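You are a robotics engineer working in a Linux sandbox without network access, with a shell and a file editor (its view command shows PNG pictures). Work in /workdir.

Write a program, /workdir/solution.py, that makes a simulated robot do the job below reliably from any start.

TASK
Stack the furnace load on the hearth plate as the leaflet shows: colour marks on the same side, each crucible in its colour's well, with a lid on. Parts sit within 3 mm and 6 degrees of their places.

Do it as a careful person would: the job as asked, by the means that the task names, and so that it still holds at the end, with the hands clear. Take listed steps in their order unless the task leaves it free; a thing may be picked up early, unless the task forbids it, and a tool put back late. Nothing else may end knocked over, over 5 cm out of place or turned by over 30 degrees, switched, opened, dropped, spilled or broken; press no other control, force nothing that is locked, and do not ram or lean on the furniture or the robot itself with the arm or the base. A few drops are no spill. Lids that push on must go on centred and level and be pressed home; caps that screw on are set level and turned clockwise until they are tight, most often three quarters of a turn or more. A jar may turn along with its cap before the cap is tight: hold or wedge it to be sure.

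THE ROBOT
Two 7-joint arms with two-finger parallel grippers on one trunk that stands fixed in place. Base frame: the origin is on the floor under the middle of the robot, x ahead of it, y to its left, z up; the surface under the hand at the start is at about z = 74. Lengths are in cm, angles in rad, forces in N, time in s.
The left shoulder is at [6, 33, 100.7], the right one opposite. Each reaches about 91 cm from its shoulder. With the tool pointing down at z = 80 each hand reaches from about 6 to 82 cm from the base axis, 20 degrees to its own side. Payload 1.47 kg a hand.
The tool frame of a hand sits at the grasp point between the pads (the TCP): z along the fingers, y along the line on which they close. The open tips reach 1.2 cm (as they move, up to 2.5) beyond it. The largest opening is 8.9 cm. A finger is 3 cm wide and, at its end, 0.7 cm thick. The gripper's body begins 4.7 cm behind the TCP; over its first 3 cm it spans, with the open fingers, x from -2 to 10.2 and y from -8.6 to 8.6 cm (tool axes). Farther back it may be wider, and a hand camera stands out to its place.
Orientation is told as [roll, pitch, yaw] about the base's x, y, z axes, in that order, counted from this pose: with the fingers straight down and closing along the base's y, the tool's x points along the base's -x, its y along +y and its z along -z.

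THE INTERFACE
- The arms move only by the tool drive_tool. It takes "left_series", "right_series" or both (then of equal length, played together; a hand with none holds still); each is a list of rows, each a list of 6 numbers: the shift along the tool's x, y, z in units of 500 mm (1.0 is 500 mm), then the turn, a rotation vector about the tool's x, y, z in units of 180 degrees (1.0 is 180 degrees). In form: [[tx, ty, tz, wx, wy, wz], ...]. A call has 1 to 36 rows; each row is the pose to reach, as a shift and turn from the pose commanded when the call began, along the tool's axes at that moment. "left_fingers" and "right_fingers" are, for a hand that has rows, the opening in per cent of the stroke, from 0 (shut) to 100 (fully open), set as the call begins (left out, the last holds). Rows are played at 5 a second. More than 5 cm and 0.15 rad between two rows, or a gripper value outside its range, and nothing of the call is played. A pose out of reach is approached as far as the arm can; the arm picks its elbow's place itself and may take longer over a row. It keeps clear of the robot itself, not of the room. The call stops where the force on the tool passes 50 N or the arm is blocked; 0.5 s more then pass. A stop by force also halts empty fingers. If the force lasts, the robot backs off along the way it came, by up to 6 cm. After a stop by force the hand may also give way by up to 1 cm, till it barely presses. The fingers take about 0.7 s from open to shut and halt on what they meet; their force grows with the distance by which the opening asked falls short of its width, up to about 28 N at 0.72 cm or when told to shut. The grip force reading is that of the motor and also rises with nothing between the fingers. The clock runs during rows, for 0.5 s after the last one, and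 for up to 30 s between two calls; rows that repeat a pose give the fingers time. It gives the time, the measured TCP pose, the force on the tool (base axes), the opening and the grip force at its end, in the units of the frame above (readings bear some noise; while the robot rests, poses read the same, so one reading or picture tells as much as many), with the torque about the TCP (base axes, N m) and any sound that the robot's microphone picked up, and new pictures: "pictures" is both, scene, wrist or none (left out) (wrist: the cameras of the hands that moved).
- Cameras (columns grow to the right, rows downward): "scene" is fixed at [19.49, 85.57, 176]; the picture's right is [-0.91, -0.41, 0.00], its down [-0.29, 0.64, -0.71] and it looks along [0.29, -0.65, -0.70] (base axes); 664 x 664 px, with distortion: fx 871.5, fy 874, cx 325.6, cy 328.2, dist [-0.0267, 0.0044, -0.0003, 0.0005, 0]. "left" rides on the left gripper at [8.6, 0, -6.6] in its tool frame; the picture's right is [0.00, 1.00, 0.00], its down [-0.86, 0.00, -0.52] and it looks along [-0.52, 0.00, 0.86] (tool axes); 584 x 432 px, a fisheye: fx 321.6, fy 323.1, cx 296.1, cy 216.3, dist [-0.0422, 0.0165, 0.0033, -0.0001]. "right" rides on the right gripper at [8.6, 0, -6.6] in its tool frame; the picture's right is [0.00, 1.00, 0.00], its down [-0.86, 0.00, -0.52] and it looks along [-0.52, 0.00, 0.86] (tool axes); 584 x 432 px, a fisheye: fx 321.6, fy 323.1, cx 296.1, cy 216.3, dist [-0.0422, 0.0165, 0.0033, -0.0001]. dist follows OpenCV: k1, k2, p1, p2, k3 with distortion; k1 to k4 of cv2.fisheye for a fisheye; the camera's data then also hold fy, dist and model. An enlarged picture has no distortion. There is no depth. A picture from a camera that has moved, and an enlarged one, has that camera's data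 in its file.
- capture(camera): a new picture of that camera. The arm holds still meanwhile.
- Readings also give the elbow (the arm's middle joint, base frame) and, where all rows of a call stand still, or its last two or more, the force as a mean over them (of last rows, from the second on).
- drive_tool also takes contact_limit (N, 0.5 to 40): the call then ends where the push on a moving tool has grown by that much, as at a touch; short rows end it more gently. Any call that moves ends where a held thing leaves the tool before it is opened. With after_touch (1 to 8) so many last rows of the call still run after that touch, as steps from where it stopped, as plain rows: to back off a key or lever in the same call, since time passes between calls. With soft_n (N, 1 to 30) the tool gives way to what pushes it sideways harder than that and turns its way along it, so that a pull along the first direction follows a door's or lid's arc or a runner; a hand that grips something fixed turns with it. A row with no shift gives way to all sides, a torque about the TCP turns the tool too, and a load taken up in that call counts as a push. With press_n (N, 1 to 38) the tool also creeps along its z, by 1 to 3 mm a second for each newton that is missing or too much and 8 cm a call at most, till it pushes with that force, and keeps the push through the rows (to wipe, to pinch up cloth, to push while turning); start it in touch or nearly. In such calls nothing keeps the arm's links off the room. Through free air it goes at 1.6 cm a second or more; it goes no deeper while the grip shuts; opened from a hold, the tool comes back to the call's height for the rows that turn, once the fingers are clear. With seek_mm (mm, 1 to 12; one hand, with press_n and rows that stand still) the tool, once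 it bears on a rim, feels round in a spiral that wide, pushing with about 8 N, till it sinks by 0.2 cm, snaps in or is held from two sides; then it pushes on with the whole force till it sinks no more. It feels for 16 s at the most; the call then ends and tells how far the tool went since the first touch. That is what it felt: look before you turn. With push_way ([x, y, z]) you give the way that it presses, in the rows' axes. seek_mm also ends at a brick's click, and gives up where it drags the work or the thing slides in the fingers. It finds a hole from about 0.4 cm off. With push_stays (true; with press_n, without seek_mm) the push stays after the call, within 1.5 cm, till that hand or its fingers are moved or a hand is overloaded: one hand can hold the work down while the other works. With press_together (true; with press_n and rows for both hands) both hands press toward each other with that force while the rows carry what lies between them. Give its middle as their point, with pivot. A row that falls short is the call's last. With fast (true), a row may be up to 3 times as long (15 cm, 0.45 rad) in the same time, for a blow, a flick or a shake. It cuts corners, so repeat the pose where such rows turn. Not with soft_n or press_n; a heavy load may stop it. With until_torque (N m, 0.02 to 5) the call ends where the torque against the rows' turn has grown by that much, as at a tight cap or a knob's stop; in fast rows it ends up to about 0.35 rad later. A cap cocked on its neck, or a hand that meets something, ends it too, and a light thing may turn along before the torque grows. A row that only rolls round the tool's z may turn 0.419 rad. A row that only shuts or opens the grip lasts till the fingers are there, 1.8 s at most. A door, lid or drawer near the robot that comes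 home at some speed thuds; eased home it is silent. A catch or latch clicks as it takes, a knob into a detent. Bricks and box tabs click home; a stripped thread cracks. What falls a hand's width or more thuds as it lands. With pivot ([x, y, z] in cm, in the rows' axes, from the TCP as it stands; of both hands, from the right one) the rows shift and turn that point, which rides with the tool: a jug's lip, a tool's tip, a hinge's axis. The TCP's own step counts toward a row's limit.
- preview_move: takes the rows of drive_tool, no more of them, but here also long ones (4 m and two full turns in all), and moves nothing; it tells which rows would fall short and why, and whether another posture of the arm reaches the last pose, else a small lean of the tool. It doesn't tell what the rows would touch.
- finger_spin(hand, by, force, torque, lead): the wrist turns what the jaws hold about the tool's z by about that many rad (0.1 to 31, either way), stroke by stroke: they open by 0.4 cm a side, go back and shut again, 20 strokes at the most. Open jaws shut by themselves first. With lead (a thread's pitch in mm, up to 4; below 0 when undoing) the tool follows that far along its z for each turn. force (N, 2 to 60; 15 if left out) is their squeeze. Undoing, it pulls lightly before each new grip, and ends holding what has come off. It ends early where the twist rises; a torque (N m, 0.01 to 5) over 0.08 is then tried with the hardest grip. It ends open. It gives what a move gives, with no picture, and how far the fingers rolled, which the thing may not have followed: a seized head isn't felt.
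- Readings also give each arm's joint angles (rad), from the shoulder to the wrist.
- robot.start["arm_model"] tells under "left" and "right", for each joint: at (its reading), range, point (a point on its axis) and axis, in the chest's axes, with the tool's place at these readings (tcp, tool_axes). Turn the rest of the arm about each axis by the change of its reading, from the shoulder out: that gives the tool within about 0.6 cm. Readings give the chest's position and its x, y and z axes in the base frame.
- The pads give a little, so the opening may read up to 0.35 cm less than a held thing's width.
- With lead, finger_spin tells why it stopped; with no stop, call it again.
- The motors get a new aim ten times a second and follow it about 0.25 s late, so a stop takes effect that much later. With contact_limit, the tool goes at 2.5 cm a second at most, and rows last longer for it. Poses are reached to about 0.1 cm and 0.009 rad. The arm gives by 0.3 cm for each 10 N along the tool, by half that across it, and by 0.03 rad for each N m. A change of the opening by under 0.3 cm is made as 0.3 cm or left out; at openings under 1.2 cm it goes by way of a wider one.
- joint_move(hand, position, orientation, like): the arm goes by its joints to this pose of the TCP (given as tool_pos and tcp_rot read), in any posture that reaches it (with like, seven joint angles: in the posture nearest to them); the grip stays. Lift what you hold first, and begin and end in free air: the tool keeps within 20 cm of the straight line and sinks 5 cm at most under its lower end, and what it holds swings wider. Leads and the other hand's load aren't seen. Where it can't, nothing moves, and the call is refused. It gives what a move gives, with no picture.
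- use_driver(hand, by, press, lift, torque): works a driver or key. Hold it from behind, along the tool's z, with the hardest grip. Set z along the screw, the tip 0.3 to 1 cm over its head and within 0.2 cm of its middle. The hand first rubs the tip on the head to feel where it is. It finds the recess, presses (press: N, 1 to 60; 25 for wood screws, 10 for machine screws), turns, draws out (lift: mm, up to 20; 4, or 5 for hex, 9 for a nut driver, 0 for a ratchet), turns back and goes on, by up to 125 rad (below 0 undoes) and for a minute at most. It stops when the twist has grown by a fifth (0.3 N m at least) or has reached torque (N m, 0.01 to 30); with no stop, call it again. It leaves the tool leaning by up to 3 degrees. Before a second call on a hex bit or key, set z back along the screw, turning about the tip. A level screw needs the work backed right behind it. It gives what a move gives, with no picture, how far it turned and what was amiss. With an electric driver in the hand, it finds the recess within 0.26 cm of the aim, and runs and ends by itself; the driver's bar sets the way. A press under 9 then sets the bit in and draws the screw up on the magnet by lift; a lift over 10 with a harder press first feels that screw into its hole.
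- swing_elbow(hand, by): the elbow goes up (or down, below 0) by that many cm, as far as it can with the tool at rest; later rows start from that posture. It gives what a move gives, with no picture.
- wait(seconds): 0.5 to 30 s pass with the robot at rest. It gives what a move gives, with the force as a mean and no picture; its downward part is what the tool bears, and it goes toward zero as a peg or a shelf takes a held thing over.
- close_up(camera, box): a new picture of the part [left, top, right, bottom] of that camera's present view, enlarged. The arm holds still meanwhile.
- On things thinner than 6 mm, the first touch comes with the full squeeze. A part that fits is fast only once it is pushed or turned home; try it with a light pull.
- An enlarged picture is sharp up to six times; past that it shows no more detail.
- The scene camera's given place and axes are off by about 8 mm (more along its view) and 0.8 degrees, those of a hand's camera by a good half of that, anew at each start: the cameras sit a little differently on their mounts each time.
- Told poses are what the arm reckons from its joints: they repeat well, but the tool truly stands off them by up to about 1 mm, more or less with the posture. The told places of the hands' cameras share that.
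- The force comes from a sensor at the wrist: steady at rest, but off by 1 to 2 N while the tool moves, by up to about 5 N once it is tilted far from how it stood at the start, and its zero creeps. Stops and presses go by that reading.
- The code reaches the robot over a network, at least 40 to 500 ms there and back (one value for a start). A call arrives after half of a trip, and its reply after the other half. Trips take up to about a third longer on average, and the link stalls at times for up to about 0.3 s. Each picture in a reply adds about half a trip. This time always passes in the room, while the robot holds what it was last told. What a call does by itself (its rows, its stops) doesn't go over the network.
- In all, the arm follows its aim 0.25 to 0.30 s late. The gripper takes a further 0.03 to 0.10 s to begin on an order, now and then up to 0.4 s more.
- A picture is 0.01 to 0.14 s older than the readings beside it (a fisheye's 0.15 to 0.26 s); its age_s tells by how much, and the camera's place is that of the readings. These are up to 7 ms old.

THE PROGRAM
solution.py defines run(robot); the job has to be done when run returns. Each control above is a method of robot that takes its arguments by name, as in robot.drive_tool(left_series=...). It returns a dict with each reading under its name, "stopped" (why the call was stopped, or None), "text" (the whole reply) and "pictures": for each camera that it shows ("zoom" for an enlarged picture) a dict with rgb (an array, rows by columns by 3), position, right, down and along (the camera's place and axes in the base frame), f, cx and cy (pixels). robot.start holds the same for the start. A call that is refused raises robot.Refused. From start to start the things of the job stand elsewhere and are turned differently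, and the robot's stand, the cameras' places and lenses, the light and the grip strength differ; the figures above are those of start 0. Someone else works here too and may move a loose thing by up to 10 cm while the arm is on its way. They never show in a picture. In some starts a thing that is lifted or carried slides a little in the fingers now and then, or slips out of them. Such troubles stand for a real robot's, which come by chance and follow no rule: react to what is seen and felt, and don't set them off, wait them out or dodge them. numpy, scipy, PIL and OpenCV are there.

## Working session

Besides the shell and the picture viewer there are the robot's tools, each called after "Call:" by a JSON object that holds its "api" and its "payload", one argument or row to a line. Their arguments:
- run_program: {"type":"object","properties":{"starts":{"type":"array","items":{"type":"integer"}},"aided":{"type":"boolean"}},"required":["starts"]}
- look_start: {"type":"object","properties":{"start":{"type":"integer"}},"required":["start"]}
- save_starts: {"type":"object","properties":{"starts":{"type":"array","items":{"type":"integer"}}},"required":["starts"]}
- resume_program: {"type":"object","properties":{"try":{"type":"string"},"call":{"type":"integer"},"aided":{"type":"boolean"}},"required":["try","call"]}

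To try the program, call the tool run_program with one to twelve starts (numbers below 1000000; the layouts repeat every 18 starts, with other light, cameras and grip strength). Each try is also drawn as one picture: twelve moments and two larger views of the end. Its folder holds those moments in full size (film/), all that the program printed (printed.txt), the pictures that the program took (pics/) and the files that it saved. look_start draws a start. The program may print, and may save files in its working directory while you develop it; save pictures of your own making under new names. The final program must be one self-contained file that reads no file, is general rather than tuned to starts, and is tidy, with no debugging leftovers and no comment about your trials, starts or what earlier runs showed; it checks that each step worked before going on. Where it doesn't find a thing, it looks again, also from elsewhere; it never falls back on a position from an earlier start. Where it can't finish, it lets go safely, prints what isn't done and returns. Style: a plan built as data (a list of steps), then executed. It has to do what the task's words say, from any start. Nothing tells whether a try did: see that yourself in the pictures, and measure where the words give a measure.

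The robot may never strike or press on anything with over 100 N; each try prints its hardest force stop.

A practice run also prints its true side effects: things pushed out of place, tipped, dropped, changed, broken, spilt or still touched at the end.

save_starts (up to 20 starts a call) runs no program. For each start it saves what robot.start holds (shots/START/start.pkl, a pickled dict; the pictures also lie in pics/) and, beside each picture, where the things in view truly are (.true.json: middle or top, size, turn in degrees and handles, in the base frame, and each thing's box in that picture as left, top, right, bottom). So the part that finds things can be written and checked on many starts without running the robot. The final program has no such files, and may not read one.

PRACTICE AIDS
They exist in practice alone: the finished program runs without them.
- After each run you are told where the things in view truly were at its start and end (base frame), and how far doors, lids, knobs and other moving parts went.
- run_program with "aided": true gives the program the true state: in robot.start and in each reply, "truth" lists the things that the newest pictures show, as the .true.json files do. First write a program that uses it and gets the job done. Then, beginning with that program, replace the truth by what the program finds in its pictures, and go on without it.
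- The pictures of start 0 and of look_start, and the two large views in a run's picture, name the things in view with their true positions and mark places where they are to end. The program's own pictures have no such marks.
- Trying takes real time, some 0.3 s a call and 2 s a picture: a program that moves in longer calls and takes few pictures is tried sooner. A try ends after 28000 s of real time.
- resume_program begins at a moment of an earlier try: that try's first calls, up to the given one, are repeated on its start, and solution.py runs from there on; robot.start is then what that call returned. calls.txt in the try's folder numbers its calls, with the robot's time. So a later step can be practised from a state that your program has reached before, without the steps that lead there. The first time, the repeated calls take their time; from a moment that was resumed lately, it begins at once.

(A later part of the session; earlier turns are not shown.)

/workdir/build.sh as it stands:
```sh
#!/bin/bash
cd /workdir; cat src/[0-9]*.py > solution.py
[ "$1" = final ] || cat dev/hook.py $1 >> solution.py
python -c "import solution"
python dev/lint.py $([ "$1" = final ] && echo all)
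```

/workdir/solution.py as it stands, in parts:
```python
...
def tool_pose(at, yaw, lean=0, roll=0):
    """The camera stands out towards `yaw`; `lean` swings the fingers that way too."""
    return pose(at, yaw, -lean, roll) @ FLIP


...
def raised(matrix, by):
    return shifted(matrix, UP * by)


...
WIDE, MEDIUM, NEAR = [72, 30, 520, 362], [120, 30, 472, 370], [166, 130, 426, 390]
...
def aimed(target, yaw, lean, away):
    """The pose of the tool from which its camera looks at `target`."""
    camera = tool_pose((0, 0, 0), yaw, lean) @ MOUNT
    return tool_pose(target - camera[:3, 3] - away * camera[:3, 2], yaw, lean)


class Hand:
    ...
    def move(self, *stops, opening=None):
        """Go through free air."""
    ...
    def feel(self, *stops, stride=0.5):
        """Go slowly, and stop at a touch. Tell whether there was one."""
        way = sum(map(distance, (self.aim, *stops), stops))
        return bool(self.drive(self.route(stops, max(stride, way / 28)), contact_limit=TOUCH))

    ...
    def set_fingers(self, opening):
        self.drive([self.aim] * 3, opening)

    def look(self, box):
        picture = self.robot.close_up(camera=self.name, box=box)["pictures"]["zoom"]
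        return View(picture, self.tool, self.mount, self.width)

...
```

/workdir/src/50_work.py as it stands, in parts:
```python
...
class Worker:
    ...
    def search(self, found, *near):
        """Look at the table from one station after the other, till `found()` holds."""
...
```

Call:
{"api": "run_program", "payload": {
  "starts": [18,20,21,27,28,30,34,35]
}}

```text
start 18: the program ran to its end; ended at 840 s after 406 calls; force stops 0; side effects: none; picture: runs/017_start18/film.png
truly, at the start (base frame, cm): hearth plate middle [55.9, -3.4, 75.5], turned -93.0 degrees; kiln shelf middle [71.3, -2.2, 75.1], turned -91.0 degrees; kiln prop middle [70.8, 30.7, 78.4], turned -90.0 degrees; kiln prop middle [69.9, -37.9, 78.4], turned -93.0 degrees; firing ring middle [65.0, 36.9, 75.0], turned -90.0 degrees; red powder crucible middle [70.4, 17.6, 76.4], turned -87.0 degrees; crucible lid middle [53.2, 27.9, 75.1], turned 105.0 degrees; green powder crucible middle [58.8, 30.7, 76.4], turned -90.0 degrees; crucible lid middle [65.0, 17.9, 75.5], turned -90.0 degrees; yellow powder crucible middle [64.1, -37.6, 76.4], turned -93.0 degrees; crucible lid middle [53.8, 14.2, 75.3], turned -89.0 degrees; blue powder crucible middle [58.5, -24.5, 76.4], turned -93.0 degrees; crucible lid middle [72.1, 24.3, 75.5], turned 126.0 degrees; black powder crucible middle [65.8, 25.3, 76.4], turned 25.0 degrees; crucible lid middle [57.9, -37.3, 75.5], turned -93.0 degrees; pink powder crucible middle [59.3, 18.3, 76.4], turned 156.0 degrees
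truly, at the end (base frame, cm): hearth plate middle [55.9, -3.4, 75.5], turned -93.0 degrees; kiln shelf middle [56.0, -3.4, 82.7], turned -93.0 degrees; kiln prop middle [56.6, 8.2, 79.2], turned -93.0 degrees; kiln prop middle [55.3, -14.9, 79.2], turned -94.0 degrees; firing ring middle [52.4, -3.2, 76.6], turned -123.0 degrees; red powder crucible middle [56.3, 3.7, 77.5], turned -150.0 degrees; crucible lid middle [56.4, 3.8, 86.7], turned 73.0 degrees; green powder crucible middle [56.1, -1.1, 77.5], turned 146.0 degrees; crucible lid middle [56.1, -1.1, 79.6], turned -154.0 degrees; yellow powder crucible middle [55.9, -5.7, 77.5], turned 21.0 degrees; crucible lid middle [56.3, 3.8, 79.6], turned -110.0 degrees; blue powder crucible middle [55.6, -10.5, 77.5], turned -35.0 degrees; crucible lid middle [56.2, -1.0, 86.7], turned 62.0 degrees; black powder crucible middle [56.4, 3.8, 84.6], turned 3.0 degrees; crucible lid middle [55.7, -10.5, 86.7], turned -35.0 degrees; pink powder crucible middle [56.2, -1.0, 84.6], turned 106.0 degrees

start 20: the program ran to its end; ended at 782 s after 404 calls; force stops 0; side effects: none; picture: runs/017_start20/film.png
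truly, at the start (base frame, cm): hearth plate middle [59.3, 3.8, 75.5], turned -88.0 degrees; kiln shelf middle [71.5, 2.0, 75.1], turned -90.0 degrees; kiln prop middle [63.4, 35.0, 78.4], turned -126.0 degrees; kiln prop middle [70.8, -31.3, 78.4], turned -85.0 degrees; firing ring middle [65.0, 41.9, 75.0], turned -90.0 degrees; red powder crucible middle [69.6, 35.1, 76.4], turned -4.0 degrees; crucible lid middle [53.8, 34.9, 75.3], turned -108.0 degrees; green powder crucible middle [53.4, 26.4, 76.0], turned 123.0 degrees; crucible lid middle [65.0, 22.9, 75.5], turned -90.0 degrees; yellow powder crucible middle [65.1, -31.8, 76.4], turned -85.0 degrees; crucible lid middle [68.1, 27.4, 75.5], turned -88.0 degrees; blue powder crucible middle [57.8, -19.6, 76.4], turned -85.0 degrees; crucible lid middle [71.2, 22.9, 75.5], turned -90.0 degrees; black powder crucible middle [58.8, 22.9, 76.4], turned -90.0 degrees; crucible lid middle [58.9, -32.4, 75.5], turned -85.0 degrees; pink powder crucible middle [59.3, 29.3, 76.4], turned 149.0 degrees
truly, at the end (base frame, cm): hearth plate middle [59.3, 3.8, 75.5], turned -88.0 degrees; kiln shelf middle [59.3, 3.8, 82.7], turned -88.0 degrees; kiln prop middle [59.0, 15.3, 79.2], turned -88.0 degrees; kiln prop middle [59.7, -7.8, 79.2], turned -89.0 degrees; firing ring middle [55.8, 3.7, 76.6], turned -134.0 degrees; red powder crucible middle [59.1, 10.9, 77.5], turned -76.0 degrees; crucible lid middle [59.3, 6.2, 86.7], turned 178.0 degrees; green powder crucible middle [59.3, 6.1, 77.5], turned 79.0 degrees; crucible lid middle [59.2, 10.9, 79.6], turned -73.0 degrees; yellow powder crucible middle [59.4, 1.4, 77.5], turned -20.0 degrees; crucible lid middle [59.2, 10.9, 86.7], turned -102.0 degrees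; blue powder crucible middle [59.5, -3.4, 77.5], turned -27.0 degrees; crucible lid middle [59.3, 6.1, 79.6], turned -129.0 degrees; black powder crucible middle [59.1, 10.9, 84.6], turned -71.0 degrees; crucible lid middle [59.6, -3.3, 86.7], turned -23.0 degrees; pink powder crucible middle [59.3, 6.1, 84.6], turned 79.0 degrees

start 21: the program ran to its end; ended at 846 s after 394 calls; force stops 0; side effects: none; picture: runs/017_start21/film.png
truly, at the start (base frame, cm): hearth plate middle [56.5, -2.0, 75.5], turned 71.0 degrees; kiln shelf middle [71.5, -3.0, 75.1], turned -90.0 degrees; kiln prop middle [70.8, 30.7, 78.4], turned -90.0 degrees; kiln prop middle [68.7, -35.8, 78.4], turned -90.0 degrees; firing ring middle [65.0, 36.9, 75.0], turned -90.0 degrees; red powder crucible middle [57.9, 17.9, 76.4], turned -161.0 degrees; crucible lid middle [58.8, 24.3, 75.5], turned -90.0 degrees; green powder crucible middle [58.8, 30.7, 76.4], turned -90.0 degrees; crucible lid middle [53.2, 23.7, 75.1], turned 23.0 degrees; yellow powder crucible middle [62.9, -35.8, 76.4], turned -90.0 degrees; crucible lid middle [71.2, 24.3, 75.5], turned -90.0 degrees; blue powder crucible middle [56.7, -23.0, 76.4], turned -90.0 degrees; crucible lid middle [71.2, 17.9, 75.5], turned -90.0 degrees; black powder crucible middle [64.7, 16.3, 76.4], turned -114.0 degrees; crucible lid middle [56.7, -35.8, 75.5], turned -90.0 degrees; pink powder crucible middle [65.0, 30.7, 76.4], turned -90.0 degrees
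truly, at the end (base frame, cm): hearth plate middle [56.5, -2.0, 75.5], turned 71.0 degrees; kiln shelf middle [56.5, -2.0, 82.7], turned 71.0 degrees; kiln prop middle [60.2, 9.0, 79.2], turned -108.0 degrees; kiln prop middle [52.9, -12.9, 79.2], turned -109.0 degrees; firing ring middle [59.8, -3.1, 76.6], turned -124.0 degrees; red powder crucible middle [54.2, -8.8, 77.5], turned -86.0 degrees; crucible lid middle [58.9, 4.9, 79.6], turned -153.0 degrees; green powder crucible middle [55.8, -4.2, 77.5], turned -53.0 degrees; crucible lid middle [57.4, 0.3, 86.7], turned -56.0 degrees; yellow powder crucible middle [57.3, 0.3, 77.5], turned 13.0 degrees; crucible lid middle [58.9, 4.8, 86.7], turned -157.0 degrees; blue powder crucible middle [58.8, 4.9, 77.5], turned -48.0 degrees; crucible lid middle [57.3, 0.3, 79.6], turned -153.0 degrees; black powder crucible middle [54.3, -8.8, 84.6], turned -173.0 degrees; crucible lid middle [55.8, -4.2, 86.7], turned -34.0 degrees; pink powder crucible middle [55.8, -4.3, 84.6], turned -172.0 degrees

start 27: the program ran to its end; ended at 815 s after 393 calls; force stops 0; side effects: none; picture: runs/017_start27/film.png
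truly, at the start (base frame, cm): hearth plate middle [58.1, -13.4, 75.5], turned -98.0 degrees; kiln shelf middle [71.5, -13.0, 75.1], turned -90.0 degrees; kiln prop middle [71.3, 20.4, 78.4], turned -89.0 degrees; kiln prop middle [70.8, -46.9, 78.4], turned -90.0 degrees; firing ring middle [65.4, 26.5, 75.0], turned -89.0 degrees; red powder crucible middle [71.8, 15.8, 76.4], turned 61.0 degrees; crucible lid middle [53.8, 21.0, 75.1], turned -117.0 degrees; green powder crucible middle [64.9, 7.8, 76.4], turned -121.0 degrees; crucible lid middle [65.5, 18.5, 75.5], turned 9.0 degrees; yellow powder crucible middle [65.0, -46.9, 76.4], turned -90.0 degrees; crucible lid middle [53.8, 10.1, 75.1], turned 93.0 degrees; blue powder crucible middle [58.8, -34.1, 76.4], turned -90.0 degrees; crucible lid middle [73.8, 6.0, 75.5], turned -33.0 degrees; black powder crucible middle [59.5, 7.4, 76.4], turned -89.0 degrees; crucible lid middle [58.8, -46.9, 75.5], turned -90.0 degrees; pink powder crucible middle [60.8, 15.0, 76.4], turned 119.0 degrees
truly, at the end (base frame, cm): hearth plate middle [58.1, -13.4, 75.5], turned -98.0 degrees; kiln shelf middle [58.1, -13.4, 82.7], turned -98.0 degrees; kiln prop middle [59.8, -2.0, 79.2], turned -98.0 degrees; kiln prop middle [56.5, -24.9, 79.2], turned -98.0 degrees; firing ring middle [54.6, -12.9, 76.6], turned -126.0 degrees; red powder crucible middle [59.2, -6.4, 77.5], turned -9.0 degrees; crucible lid middle [57.9, -15.8, 86.7], turned -156.0 degrees; green powder crucible middle [58.5, -11.0, 77.5], turned -99.0 degrees; crucible lid middle [59.3, -6.4, 86.7], turned -14.0 degrees; yellow powder crucible middle [57.8, -15.8, 77.5], turned -144.0 degrees; crucible lid middle [59.1, -6.4, 79.6], turned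 116.0 degrees; blue powder crucible middle [57.2, -20.5, 77.5], turned -22.0 degrees; crucible lid middle [57.1, -20.6, 86.7], turned -71.0 degrees; black powder crucible middle [59.2, -6.4, 84.6], turned -101.0 degrees; crucible lid middle [58.6, -11.0, 86.7], turned -8.0 degrees; pink powder crucible middle [58.5, -11.1, 84.6], turned 124.0 degrees

start 28: the program ran to its end; ended at 799 s after 414 calls; force stops 0; side effects: none; picture: runs/017_start28/film.png
truly, at the start (base frame, cm): hearth plate middle [59.8, -1.8, 75.5], turned 92.0 degrees; kiln shelf middle [71.5, -3.0, 75.1], turned -90.0 degrees; kiln prop middle [72.0, 31.7, 78.4], turned -109.0 degrees; kiln prop middle [70.2, -37.5, 78.4], turned -85.0 degrees; firing ring middle [65.0, 36.9, 75.0], turned -90.0 degrees; red powder crucible middle [72.5, 17.3, 76.4], turned -77.0 degrees; crucible lid middle [53.8, 28.9, 75.3], turned -134.0 degrees; green powder crucible middle [61.0, 30.4, 76.4], turned -20.0 degrees; crucible lid middle [65.0, 17.9, 75.5], turned -90.0 degrees; yellow powder crucible middle [64.4, -38.0, 76.4], turned -85.0 degrees; crucible lid middle [53.3, 22.7, 75.1], turned 100.0 degrees; blue powder crucible middle [57.1, -25.8, 76.4], turned -85.0 degrees; crucible lid middle [58.5, 16.1, 75.6], turned -126.0 degrees; black powder crucible middle [69.7, 22.9, 76.4], turned -44.0 degrees; crucible lid middle [58.2, -38.6, 75.5], turned -85.0 degrees; pink powder crucible middle [59.4, 25.5, 76.4], turned -23.0 degrees
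truly, at the end (base frame, cm): hearth plate middle [59.8, -1.8, 75.5], turned 92.0 degrees; kiln shelf middle [59.7, -1.8, 82.7], turned 92.0 degrees; kiln prop middle [59.4, 9.7, 79.2], turned -88.0 degrees; kiln prop middle [60.2, -13.4, 79.2], turned -88.0 degrees; firing ring middle [63.4, -1.7, 76.6], turned -99.0 degrees; red powder crucible middle [60.1, -9.1, 77.5], turned -115.0 degrees; crucible lid middle [59.8, 0.6, 86.7], turned 167.0 degrees; green powder crucible middle [59.9, -4.3, 77.5], turned 179.0 degrees; crucible lid middle [59.8, -4.2, 79.6], turned -133.0 degrees; yellow powder crucible middle [59.8, 0.6, 77.5], turned 37.0 degrees; crucible lid middle [59.7, 0.6, 79.6], turned 56.0 degrees; blue powder crucible middle [59.6, 5.4, 77.5], turned -176.0 degrees; crucible lid middle [59.6, 5.3, 79.6], turned 102.0 degrees; black powder crucible middle [60.0, -9.0, 84.6], turned -84.0 degrees; crucible lid middle [59.5, 5.5, 86.7], turned -38.0 degrees; pink powder crucible middle [59.9, -4.3, 84.6], turned -71.0 degrees
shelf: the part slipped out of the fingers

start 30: the program ran to its end; ended at 756 s after 397 calls; force stops 0; side effects: none; picture: runs/017_start30/film.png
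truly, at the start (base frame, cm): hearth plate middle [63.8, -1.8, 75.5], turned -88.0 degrees; kiln shelf middle [76.5, -3.0, 75.1], turned -90.0 degrees; kiln prop middle [76.1, 24.1, 78.4], turned -163.0 degrees; kiln prop middle [75.5, -37.2, 78.4], turned -94.0 degrees; firing ring middle [70.0, 36.9, 75.0], turned -90.0 degrees; red powder crucible middle [58.6, 30.6, 76.0], turned 157.0 degrees; crucible lid middle [68.8, 24.8, 75.5], turned 55.0 degrees; green powder crucible middle [77.6, 31.3, 76.4], turned -116.0 degrees; crucible lid middle [70.0, 17.9, 75.5], turned -90.0 degrees; yellow powder crucible middle [69.7, -36.9, 76.4], turned -94.0 degrees; crucible lid middle [65.3, 19.0, 75.5], turned 80.0 degrees; blue powder crucible middle [64.3, -23.7, 76.4], turned -94.0 degrees; crucible lid middle [76.0, 16.1, 75.6], turned -94.0 degrees; black powder crucible middle [58.4, 22.3, 76.0], turned -129.0 degrees; crucible lid middle [63.5, -36.4, 75.5], turned -94.0 degrees; pink powder crucible middle [68.2, 30.6, 76.4], turned -107.0 degrees
truly, at the end (base frame, cm): hearth plate middle [63.8, -1.8, 75.5], turned -88.0 degrees; kiln shelf middle [63.8, -1.7, 82.7], turned -88.0 degrees; kiln prop middle [63.4, 9.9, 79.2], turned 92.0 degrees; kiln prop middle [64.2, -13.4, 79.2], turned -88.0 degrees; firing ring middle [60.2, -1.9, 76.6], turned -133.0 degrees; red powder crucible middle [63.6, 5.4, 77.5], turned 84.0 degrees; crucible lid middle [63.7, 5.4, 86.7], turned 41.0 degrees; green powder crucible middle [63.8, 0.6, 77.5], turned -58.0 degrees; crucible lid middle [63.8, 0.5, 79.6], turned -148.0 degrees; yellow powder crucible middle [63.9, -4.1, 77.5], turned -156.0 degrees; crucible lid middle [63.6, 5.4, 79.6], turned 98.0 degrees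; blue powder crucible middle [64.0, -8.9, 77.5], turned -31.0 degrees; crucible lid middle [63.9, 0.7, 86.7], turned -108.0 degrees; black powder crucible middle [63.6, 5.4, 84.6], turned -143.0 degrees; crucible lid middle [64.0, -8.8, 79.6], turned -32.0 degrees; pink powder crucible middle [63.9, 0.6, 84.6], turned -163.0 degrees

start 34: the program ran to its end; ended at 824 s after 400 calls; force stops 0; side effects: none; picture: runs/017_start34/film.png
truly, at the start (base frame, cm): hearth plate middle [56.7, -4.6, 75.5], turned -89.0 degrees; kiln shelf middle [69.3, -3.6, 75.1], turned -94.0 degrees; kiln prop middle [73.5, 30.4, 78.4], turned 0.0 degrees; kiln prop middle [70.9, -37.4, 78.4], turned -87.0 degrees; firing ring middle [65.0, 36.9, 75.0], turned -90.0 degrees; red powder crucible middle [73.3, 24.1, 76.4], turned 128.0 degrees; crucible lid middle [58.8, 24.3, 75.5], turned -90.0 degrees; green powder crucible middle [58.8, 30.7, 76.4], turned -90.0 degrees; crucible lid middle [65.2, 16.2, 75.6], turned 71.0 degrees; yellow powder crucible middle [65.1, -37.7, 76.4], turned -87.0 degrees; crucible lid middle [53.8, 16.2, 75.3], turned -67.0 degrees; blue powder crucible middle [58.2, -25.3, 76.4], turned -87.0 degrees; crucible lid middle [73.5, 18.5, 75.6], turned 129.0 degrees; black powder crucible middle [53.2, 28.2, 76.0], turned -179.0 degrees; crucible lid middle [58.9, -38.1, 75.5], turned -87.0 degrees; pink powder crucible middle [63.5, 29.0, 76.4], turned 1.0 degrees
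truly, at the end (base frame, cm): hearth plate middle [56.7, -4.6, 75.5], turned -89.0 degrees; kiln shelf middle [56.8, -4.5, 82.7], turned -89.0 degrees; kiln prop middle [56.6, 7.0, 79.2], turned -89.0 degrees; kiln prop middle [57.0, -16.1, 79.2], turned -89.0 degrees; firing ring middle [53.2, -4.7, 76.6], turned -148.0 degrees; red powder crucible middle [56.6, 2.6, 77.5], turned 70.0 degrees; crucible lid middle [56.6, 2.6, 86.7], turned -89.0 degrees; green powder crucible middle [56.7, -2.2, 77.5], turned 152.0 degrees; crucible lid middle [56.8, -2.3, 79.6], turned 27.0 degrees; yellow powder crucible middle [56.8, -7.0, 77.5], turned -146.0 degrees; crucible lid middle [56.7, 2.6, 79.6], turned -49.0 degrees; blue powder crucible middle [56.8, -11.8, 77.5], turned -25.0 degrees; crucible lid middle [56.8, -2.2, 86.7], turned 27.0 degrees; black powder crucible middle [56.6, 2.6, 84.6], turned 153.0 degrees; crucible lid middle [57.0, -11.7, 86.7], turned -26.0 degrees; pink powder crucible middle [56.8, -2.2, 84.6], turned -72.0 degrees

start 35: the program ran to its end; ended at 806 s after 411 calls; force stops 0; side effects: none; picture: runs/017_start35/film.png
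truly, at the start (base frame, cm): hearth plate middle [62.8, 2.1, 75.5], turned -83.0 degrees; kiln shelf middle [76.5, 2.0, 75.1], turned -90.0 degrees; kiln prop middle [75.8, 35.7, 78.4], turned -90.0 degrees; kiln prop middle [74.1, -32.3, 78.4], turned -97.0 degrees; firing ring middle [70.0, 41.9, 75.0], turned -90.0 degrees; red powder crucible middle [58.6, 23.8, 76.0], turned 101.0 degrees; crucible lid middle [64.7, 28.1, 75.5], turned -112.0 degrees; green powder crucible middle [64.7, 33.7, 76.4], turned -37.0 degrees; crucible lid middle [58.8, 33.8, 75.3], turned 12.0 degrees; yellow powder crucible middle [68.3, -31.6, 76.4], turned -97.0 degrees; crucible lid middle [74.4, 29.5, 75.5], turned -77.0 degrees; blue powder crucible middle [63.7, -18.1, 76.4], turned -97.0 degrees; crucible lid middle [72.2, 21.5, 75.5], turned 96.0 degrees; black powder crucible middle [66.0, 22.6, 76.4], turned -23.0 degrees; crucible lid middle [62.2, -30.8, 75.5], turned -97.0 degrees; pink powder crucible middle [70.0, 35.7, 76.4], turned -90.0 degrees
truly, at the end (base frame, cm): hearth plate middle [62.8, 2.1, 75.5], turned -83.0 degrees; kiln shelf middle [62.9, 2.0, 82.7], turned -83.0 degrees; kiln prop middle [61.5, 13.5, 79.2], turned -83.0 degrees; kiln prop middle [64.3, -9.4, 79.2], turned -83.0 degrees; firing ring middle [59.3, 1.6, 76.6], turned -128.0 degrees; red powder crucible middle [62.0, 9.1, 77.5], turned 47.0 degrees; crucible lid middle [63.2, -0.3, 79.6], turned -179.0 degrees; green powder crucible middle [62.6, 4.4, 77.5], turned -154.0 degrees; crucible lid middle [62.6, 4.4, 86.7], turned -55.0 degrees; yellow powder crucible middle [63.2, -0.3, 77.5], turned -153.0 degrees; crucible lid middle [62.1, 9.1, 86.7], turned -101.0 degrees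; blue powder crucible middle [63.7, -5.1, 77.5], turned -31.0 degrees; crucible lid middle [62.0, 9.1, 79.6], turned 118.0 degrees; black powder crucible middle [62.1, 9.2, 84.6], turned -61.0 degrees; crucible lid middle [63.7, -5.0, 79.6], turned -30.0 degrees; pink powder crucible middle [62.6, 4.4, 84.6], turned -159.0 degrees
shelf: the part slipped out of the fingers
```

```bash
cd /workdir; cp solution.py /tmp/solution_017_dev.py; grep -E '!!|reach|False|None|seek' runs/017_*/out.txt | grep -v 'None \[' | cut -c10-200; grep -hE -A1 'unwind' runs/017_start28/out.txt runs/017_start35/out.txt| cut -c1-120 | head -12; grep -c unwind runs/017_*/out.txt | cut -d: -f2 | tr '\n' ' '; echo; grep -h -A1 'left the tool' runs/017_*/out.txt | cut -c1-160; grep -h refresh runs/017_*/out.txt | awk '$1>150' | cut -c1-150
```

```text
start28/out.txt: 504.4 !! put the part slipped out of the fingers
start35/out.txt: 515.4 !! put the part slipped out of the fingers
   8.9   unwind left [ 12.  17. -48. 100.  13.  69. -10.]
  10.7    -> [-31.  12.   0. 100.   0.  68.  -1.] [51.98 60.08 97.99|29.9 -0.2 0.0]
--
  46.8   unwind left [-74.  17.  49. 100. -13.  70.   9.]
  48.6    -> [-31.  12.   1. 100.  -0.  69.   0.] [51.95 60.00 98.26|30.4 0.2 0.1]
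--
 726.1   unwind right [  3.  14. -37. 100.   9.  69.  -7.]
 727.6    -> [-29.  11.  -2. 100.   0.  68.  -1.] [51.85 -59.96 98.26|-30.1 -0.1 -0.1]
--
  17.8   unwind right [ 10.  16. -46. 100.  12.  69.  -9.]
  19.6    -> [-31.  12.   1. 100.  -1.  68.  -0.] [52.04 -59.97 97.97|-29.8 0.1 -0.3]
2 2 1 1 3 1 3 1 
 500.5   c251 right {} [71.5, -3.29, 87.44] w 0.0 F [-0.5, -0.3, -0.3] stopped in row 5 (right hand): the held thing left the tool; the commanded pose is now th
 504.4   v76 refresh gone new shelf(71.5,-3.1,t0)
--
 510.7   c249 left {} [76.51, 3.43, 86.33] w 0.0 F [-1.2, -0.3, 1.1] stopped in row 4 (left hand): the held thing left the tool; the commanded pose is now the m
 515.4   v74 refresh gone black(65.9,22.5,t0) new shelf(76.7,2.1,t0) lid(66.0,24.5,t0)
 331.8   v42 refresh gone yellow(64.4,-37.6,t5) new yellow(64.1,-37.5,t0)
 256.8   v35 refresh gone black(58.6,22.6,t5) green(52.9,26.2,t9) new green(53.4,26.3,t0)
 261.1   v36 refresh gone new black(58.5,22.7,t5)
 525.2   v79 refresh gone black(58.5,22.2,t13) new black(58.8,22.8,t0)
 159.0   v19 refresh gone ring(65.2,37.2,t17) new ring(64.9,36.9,t0)
 192.2   v24 refresh gone pink(65.4,31.3,t10) new pink(64.9,30.7,t0)
 234.8   v30 refresh gone black(64.8,16.2,t0) lid(58.4,24.0,t0) new black(64.7,16.3,t0) lid(58.6,24.5,t0)
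 311.9   v41 refresh gone yellow(63.3,-36.3,t8) new yellow(62.9,-35.8,t0)
 353.3   v47 refresh gone blue(56.0,-22.5,t13) new blue(56.7,-23.1,t0)
 173.1   v24 refresh gone ring(65.2,37.1,t15) new ring(65.0,36.8,t0)
 211.9   v30 refresh gone red(72.8,17.0,t0) new red(72.4,17.2,t0)
 248.5   v36 refresh gone lid(64.7,17.9,t0) new lid(65.0,17.3,t0)
 380.4   v56 refresh gone lid(65.0,17.3,t0) new lid(65.0,17.8,t0)
 504.4   v76 refresh gone new shelf(71.5,-3.1,t0)
 185.8   v24 refresh gone ring(70.2,37.0,t0) new ring(70.0,36.9,t0)
 222.9   v30 refresh gone black(58.3,21.9,t7) new black(58.5,22.3,t0)
 555.9   v76 refresh gone black(52.6,27.9,t10) new black(53.2,28.2,t0)
 219.3   v29 refresh gone black(66.2,22.0,t11) new black(66.0,22.6,t0)
 515.4   v74 refresh gone black(65.9,22.5,t0) new shelf(76.7,2.1,t0) lid(66.0,24.5,t0)
 556.7   v80 refresh gone lid(66.0,24.5,t0) new black(66.1,22.8,t0)
```

```bash
cd /workdir; cat > dev/slides.py <<'E'
import re,sys,glob
for f in sorted(sum([glob.glob(f'/workdir/runs/{p}*/out.txt') for p in sys.argv[1:]],[])):
    z=None;o=[]
    for l in open(f):
        if 'STEP' in l: name=l.split('STEP')[1].strip();z=None
        m=re.search(r'sight_load (\w+) .* d \[(.*?)\] tool \[(.*?)\]',l)
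        if m and z is None: z=float(m[3].split()[2])+float(m[2].split()[2])
        m=re.search(r'grip \[\S+ \S+ (\S+)\|',l)
        if m:
            if abs(float(m[1])-z)>.18:o.append(f'{name}:{float(m[1])-z:.2f}')
            z=float(m[1])
    print(f.split('/')[3],o)
E
python dev/slides.py 016 017
```

```text
016_start10 ['black crucible:0.75']
016_start17 []
017_start18 []
017_start20 ['first prop:0.73', 'blue crucible:-0.35']
017_start21 ['blue crucible:0.36', 'black crucible:0.51']
017_start27 []
017_start28 ['red crucible:0.49', 'blue crucible:-0.30', 'pink crucible:-0.23']
017_start30 []
017_start34 []
017_start35 []
```

```bash
cd /workdir; cat dev/e5.py | head -30; grep -n -A12 'STEP red' runs/017_start18/out.txt | cut -c1-170 | head -9;  grep -n -A8 'STEP first' runs/017_start18/out.txt | cut -c1-170; sed -n '112,122p' runs/017_start18/calls.txt | cut -c1-120
```

```text
def run(robot):
    import io,contextlib
    f=open('out.txt','w')
    with contextlib.redirect_stdout(f):
        A={h:Arm(robot,h) for h in('left','right')}
        LOG.append(('start',robot.start))
        for h,s in(('left',1),('right',-1)):
            a=A[h];y=90 if a.q[6]<0 else -90
            a.go([42,s*45,100],pose(y));a.go([42,s*45,100],pose(180))
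        for h,s in(('left',1),('right',-1)):
            a=A[h]
            a.go([40,s*8,90],pose(180,-5))
            for op in(100,72,45):
                a.go(fingers=op,hold=3,tag=h+' fingers')
                zoom(robot,h,[120,130,472,420] if op==100 else [160,170,432,400],h+' fingers')
            a.go(fingers=100)
            for y in(-3,s*28):
                p,R=aim([64,y,74.5],180,31,32)
                a.go(p,R,hold=2,tag=h+' survey')
                zoom(robot,h,[72,30,520,362],h+' survey')
            for yaw,lean,d in((90,0,22),(130,40,22),(180,-10,22),(230,20,22),(270,0,22)):
                p,R=aim([59,-3,76],yaw,lean,d,-5)
                a.go(p,R,hold=2,tag=h+' plate')
                zoom(robot,h,[92,50,492,346],h+' plate')
            a.go([42,s*45,100],pose(180))
    save()
109: 250.2 == STEP red crucible
110- 250.2   grasp left [70.44 17.64 74.53|0.4 -0.0 -0.0] tool [-15.  -0.   0.] w 2.7 cost 1.6
111- 261.9   c107 left {'contact_limit': 4} [70.31, 17.63, 79.38] w 3.81 F [0.3, 0.1, 0.3]  
112- 261.9     v32 measure crucible [70.40 17.61 74.61|0.4 0.0 0.0] d [ 0.06 -0.02  0.06] tool [ 0.11 -0.    4.77] s0.98 sh1.00
113- 261.9     v32 measure crucible [70.38 17.61 74.59|-0.6 -0.0 0.0] d [ 0.39 -0.11  0.44] tool [ 0.09 -0.    4.79] s0.99 sh1.00
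114- 263.6   c109 left {'contact_limit': 4} [70.35, 17.63, 78.72] w 3.81 F [0.3, 0.0, 0.4]  
115- 265.1   c110 left {'left_fingers': 0.0} [70.36, 17.62, 78.75] w 2.63 F [0.3, 0.0, 0.6]  
116- 269.7     v33 sight_load crucible [56.37 3.81 84.75|-62.9 -0.1 0.2] d [ 0.02 -0.    0.03] tool [ 0.04 -0.02  4.13] s0.99 sh0.73
117- 269.7     v33 sight_load crucible [56.37 3.82 84.74|-62.9 -0.1 0.2] d [ 0.02 -0.    0.37] tool [ 0.04 -0.02  4.14] s0.99 sh0.73
35: 138.2 == STEP first prop
36- 138.2   grasp left [70.83 30.82 74.52|89.6 -0.0 -0.0] tool [-0. -0.  0.] w 1.6 cost 1.8
37- 148.4   v16 refresh gone ring(65.0,37.1,t0) new ring(64.6,37.0,t0)
38- 156.4   c52 left {'contact_limit': 4} [70.74, 30.77, 82.12] w 2.63 F [0.4, 0.1, 0.2]  
39- 156.4     v17 measure prop [70.84 30.71 74.66|90.2 -0.0 -0.0] d [0.09 0.02 0.11] tool [0.13 0.06 7.46] s0.96 sh1.00
40- 156.4     v17 measure prop [70.81 30.71 74.64|90.2 -0.0 0.0] d [0.39 0.02 0.49] tool [0.1  0.06 7.48] s0.96 sh1.00
41- 158.2   c54 left {'contact_limit': 4} [70.75, 30.76, 81.45] w 2.63 F [0.5, 0.1, 0.2]  
42- 159.7   c55 left {'left_fingers': 0.0} [70.8, 30.73, 81.49] w 1.59 F [0.6, -0.1, 0.2]  
43- 164.3     v18 sight_load prop [56.60 8.21 83.86|86.9 0.1 -0.5] d [0.02 0.   0.05] tool [ 0.08 -0.01  6.78] s0.96 sh0.78
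112 269.7 s drive_tool
113 269.9 s close_up
114 274.6 s drive_tool
115 274.8 s close_up
116 276.1 s drive_tool
117 278.3 s drive_tool
118 279.8 s drive_tool
119 281.2 s drive_tool
120 281.3 s close_up
121 284.0 s drive_tool
122 287.1 s drive_tool
```

```bash
cd /workdir; cat > dev/e6.py <<'E'

def run(robot):
    h=Hand(robot,'left',1)
    h.move(raised(h.aim,12))
    h.move(tool_pose((50,12,88),0,65))
    h.feel(tool_pose((50,12,77.6),0,65))
    h.set_fingers(5)
    h.move(raised(h.aim,10))
    h.move(aimed(np.array([52,12,74]),0,31,24))
    h.look(WIDE)
E
cat src/[0-9]*.py dev/e6.py > solution.py; python -c "import solution"
```

```text
(no output)
```

Call:
{"api": "resume_program", "payload": {
  "try": "017_start18",
  "call": 110
}}

```text
start 18: the program ran to its end; ended at 280 s after 7 calls; force stops 0; side effects: none; picture: runs/018_start18/film.png
truly, at the start (base frame, cm): hearth plate middle [55.9, -3.4, 75.5], turned -93.0 degrees; kiln shelf middle [71.3, -2.2, 75.1], turned -91.0 degrees; kiln prop middle [70.8, 30.7, 78.4], turned -90.0 degrees; kiln prop middle [69.9, -37.9, 78.4], turned -93.0 degrees; firing ring middle [65.0, 36.9, 75.0], turned -90.0 degrees; red powder crucible middle [70.4, 17.6, 76.4], turned -87.0 degrees; crucible lid middle [53.2, 27.9, 75.1], turned 105.0 degrees; green powder crucible middle [58.8, 30.7, 76.4], turned -90.0 degrees; crucible lid middle [65.0, 17.9, 75.5], turned -90.0 degrees; yellow powder crucible middle [64.1, -37.6, 76.4], turned -93.0 degrees; crucible lid middle [53.8, 14.2, 75.3], turned -89.0 degrees; blue powder crucible middle [58.5, -24.5, 76.4], turned -93.0 degrees; crucible lid middle [72.1, 24.3, 75.5], turned 126.0 degrees; black powder crucible middle [65.8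, 25.3, 76.4], turned 25.0 degrees; crucible lid middle [57.9, -37.3, 75.5], turned -93.0 degrees; pink powder crucible middle [59.3, 18.3, 76.4], turned 156.0 degrees
truly, at the end (base frame, cm): hearth plate middle [56.0, -3.4, 75.5], turned -94.0 degrees; kiln shelf middle [71.3, -2.2, 75.1], turned -91.0 degrees; kiln prop middle [56.7, 8.1, 79.2], turned -93.0 degrees; kiln prop middle [55.3, -14.9, 79.2], turned -94.0 degrees; firing ring middle [52.4, -3.2, 76.6], turned -123.0 degrees; red powder crucible middle [50.5, 12.8, 75.5], turned -88.0 degrees; crucible lid middle [53.2, 27.9, 75.1], turned 105.0 degrees; green powder crucible middle [58.8, 30.7, 76.4], turned -90.0 degrees; crucible lid middle [65.0, 17.9, 75.5], turned -90.0 degrees; yellow powder crucible middle [64.1, -37.6, 76.4], turned -93.0 degrees; crucible lid middle [53.8, 14.3, 75.3], turned -91.0 degrees; blue powder crucible middle [58.5, -24.5, 76.4], turned -93.0 degrees; crucible lid middle [72.1, 24.3, 75.5], turned 126.0 degrees; black powder crucible middle [65.8, 25.3, 76.4], turned 25.0 degrees; crucible lid middle [57.9, -37.3, 75.5], turned -93.0 degrees; pink powder crucible middle [59.3, 18.3, 76.4], turned 156.0 degrees
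```

```bash
cd /workdir; ./build.sh; ls runs/018_start18/pics
```

```text
145_zoom.json
145_zoom.png
```

```bash
cd /workdir; cp $(ls runs/018_start18/pics/*zoom.png | tail -1) v/a.png
```

```text
(no output)
```

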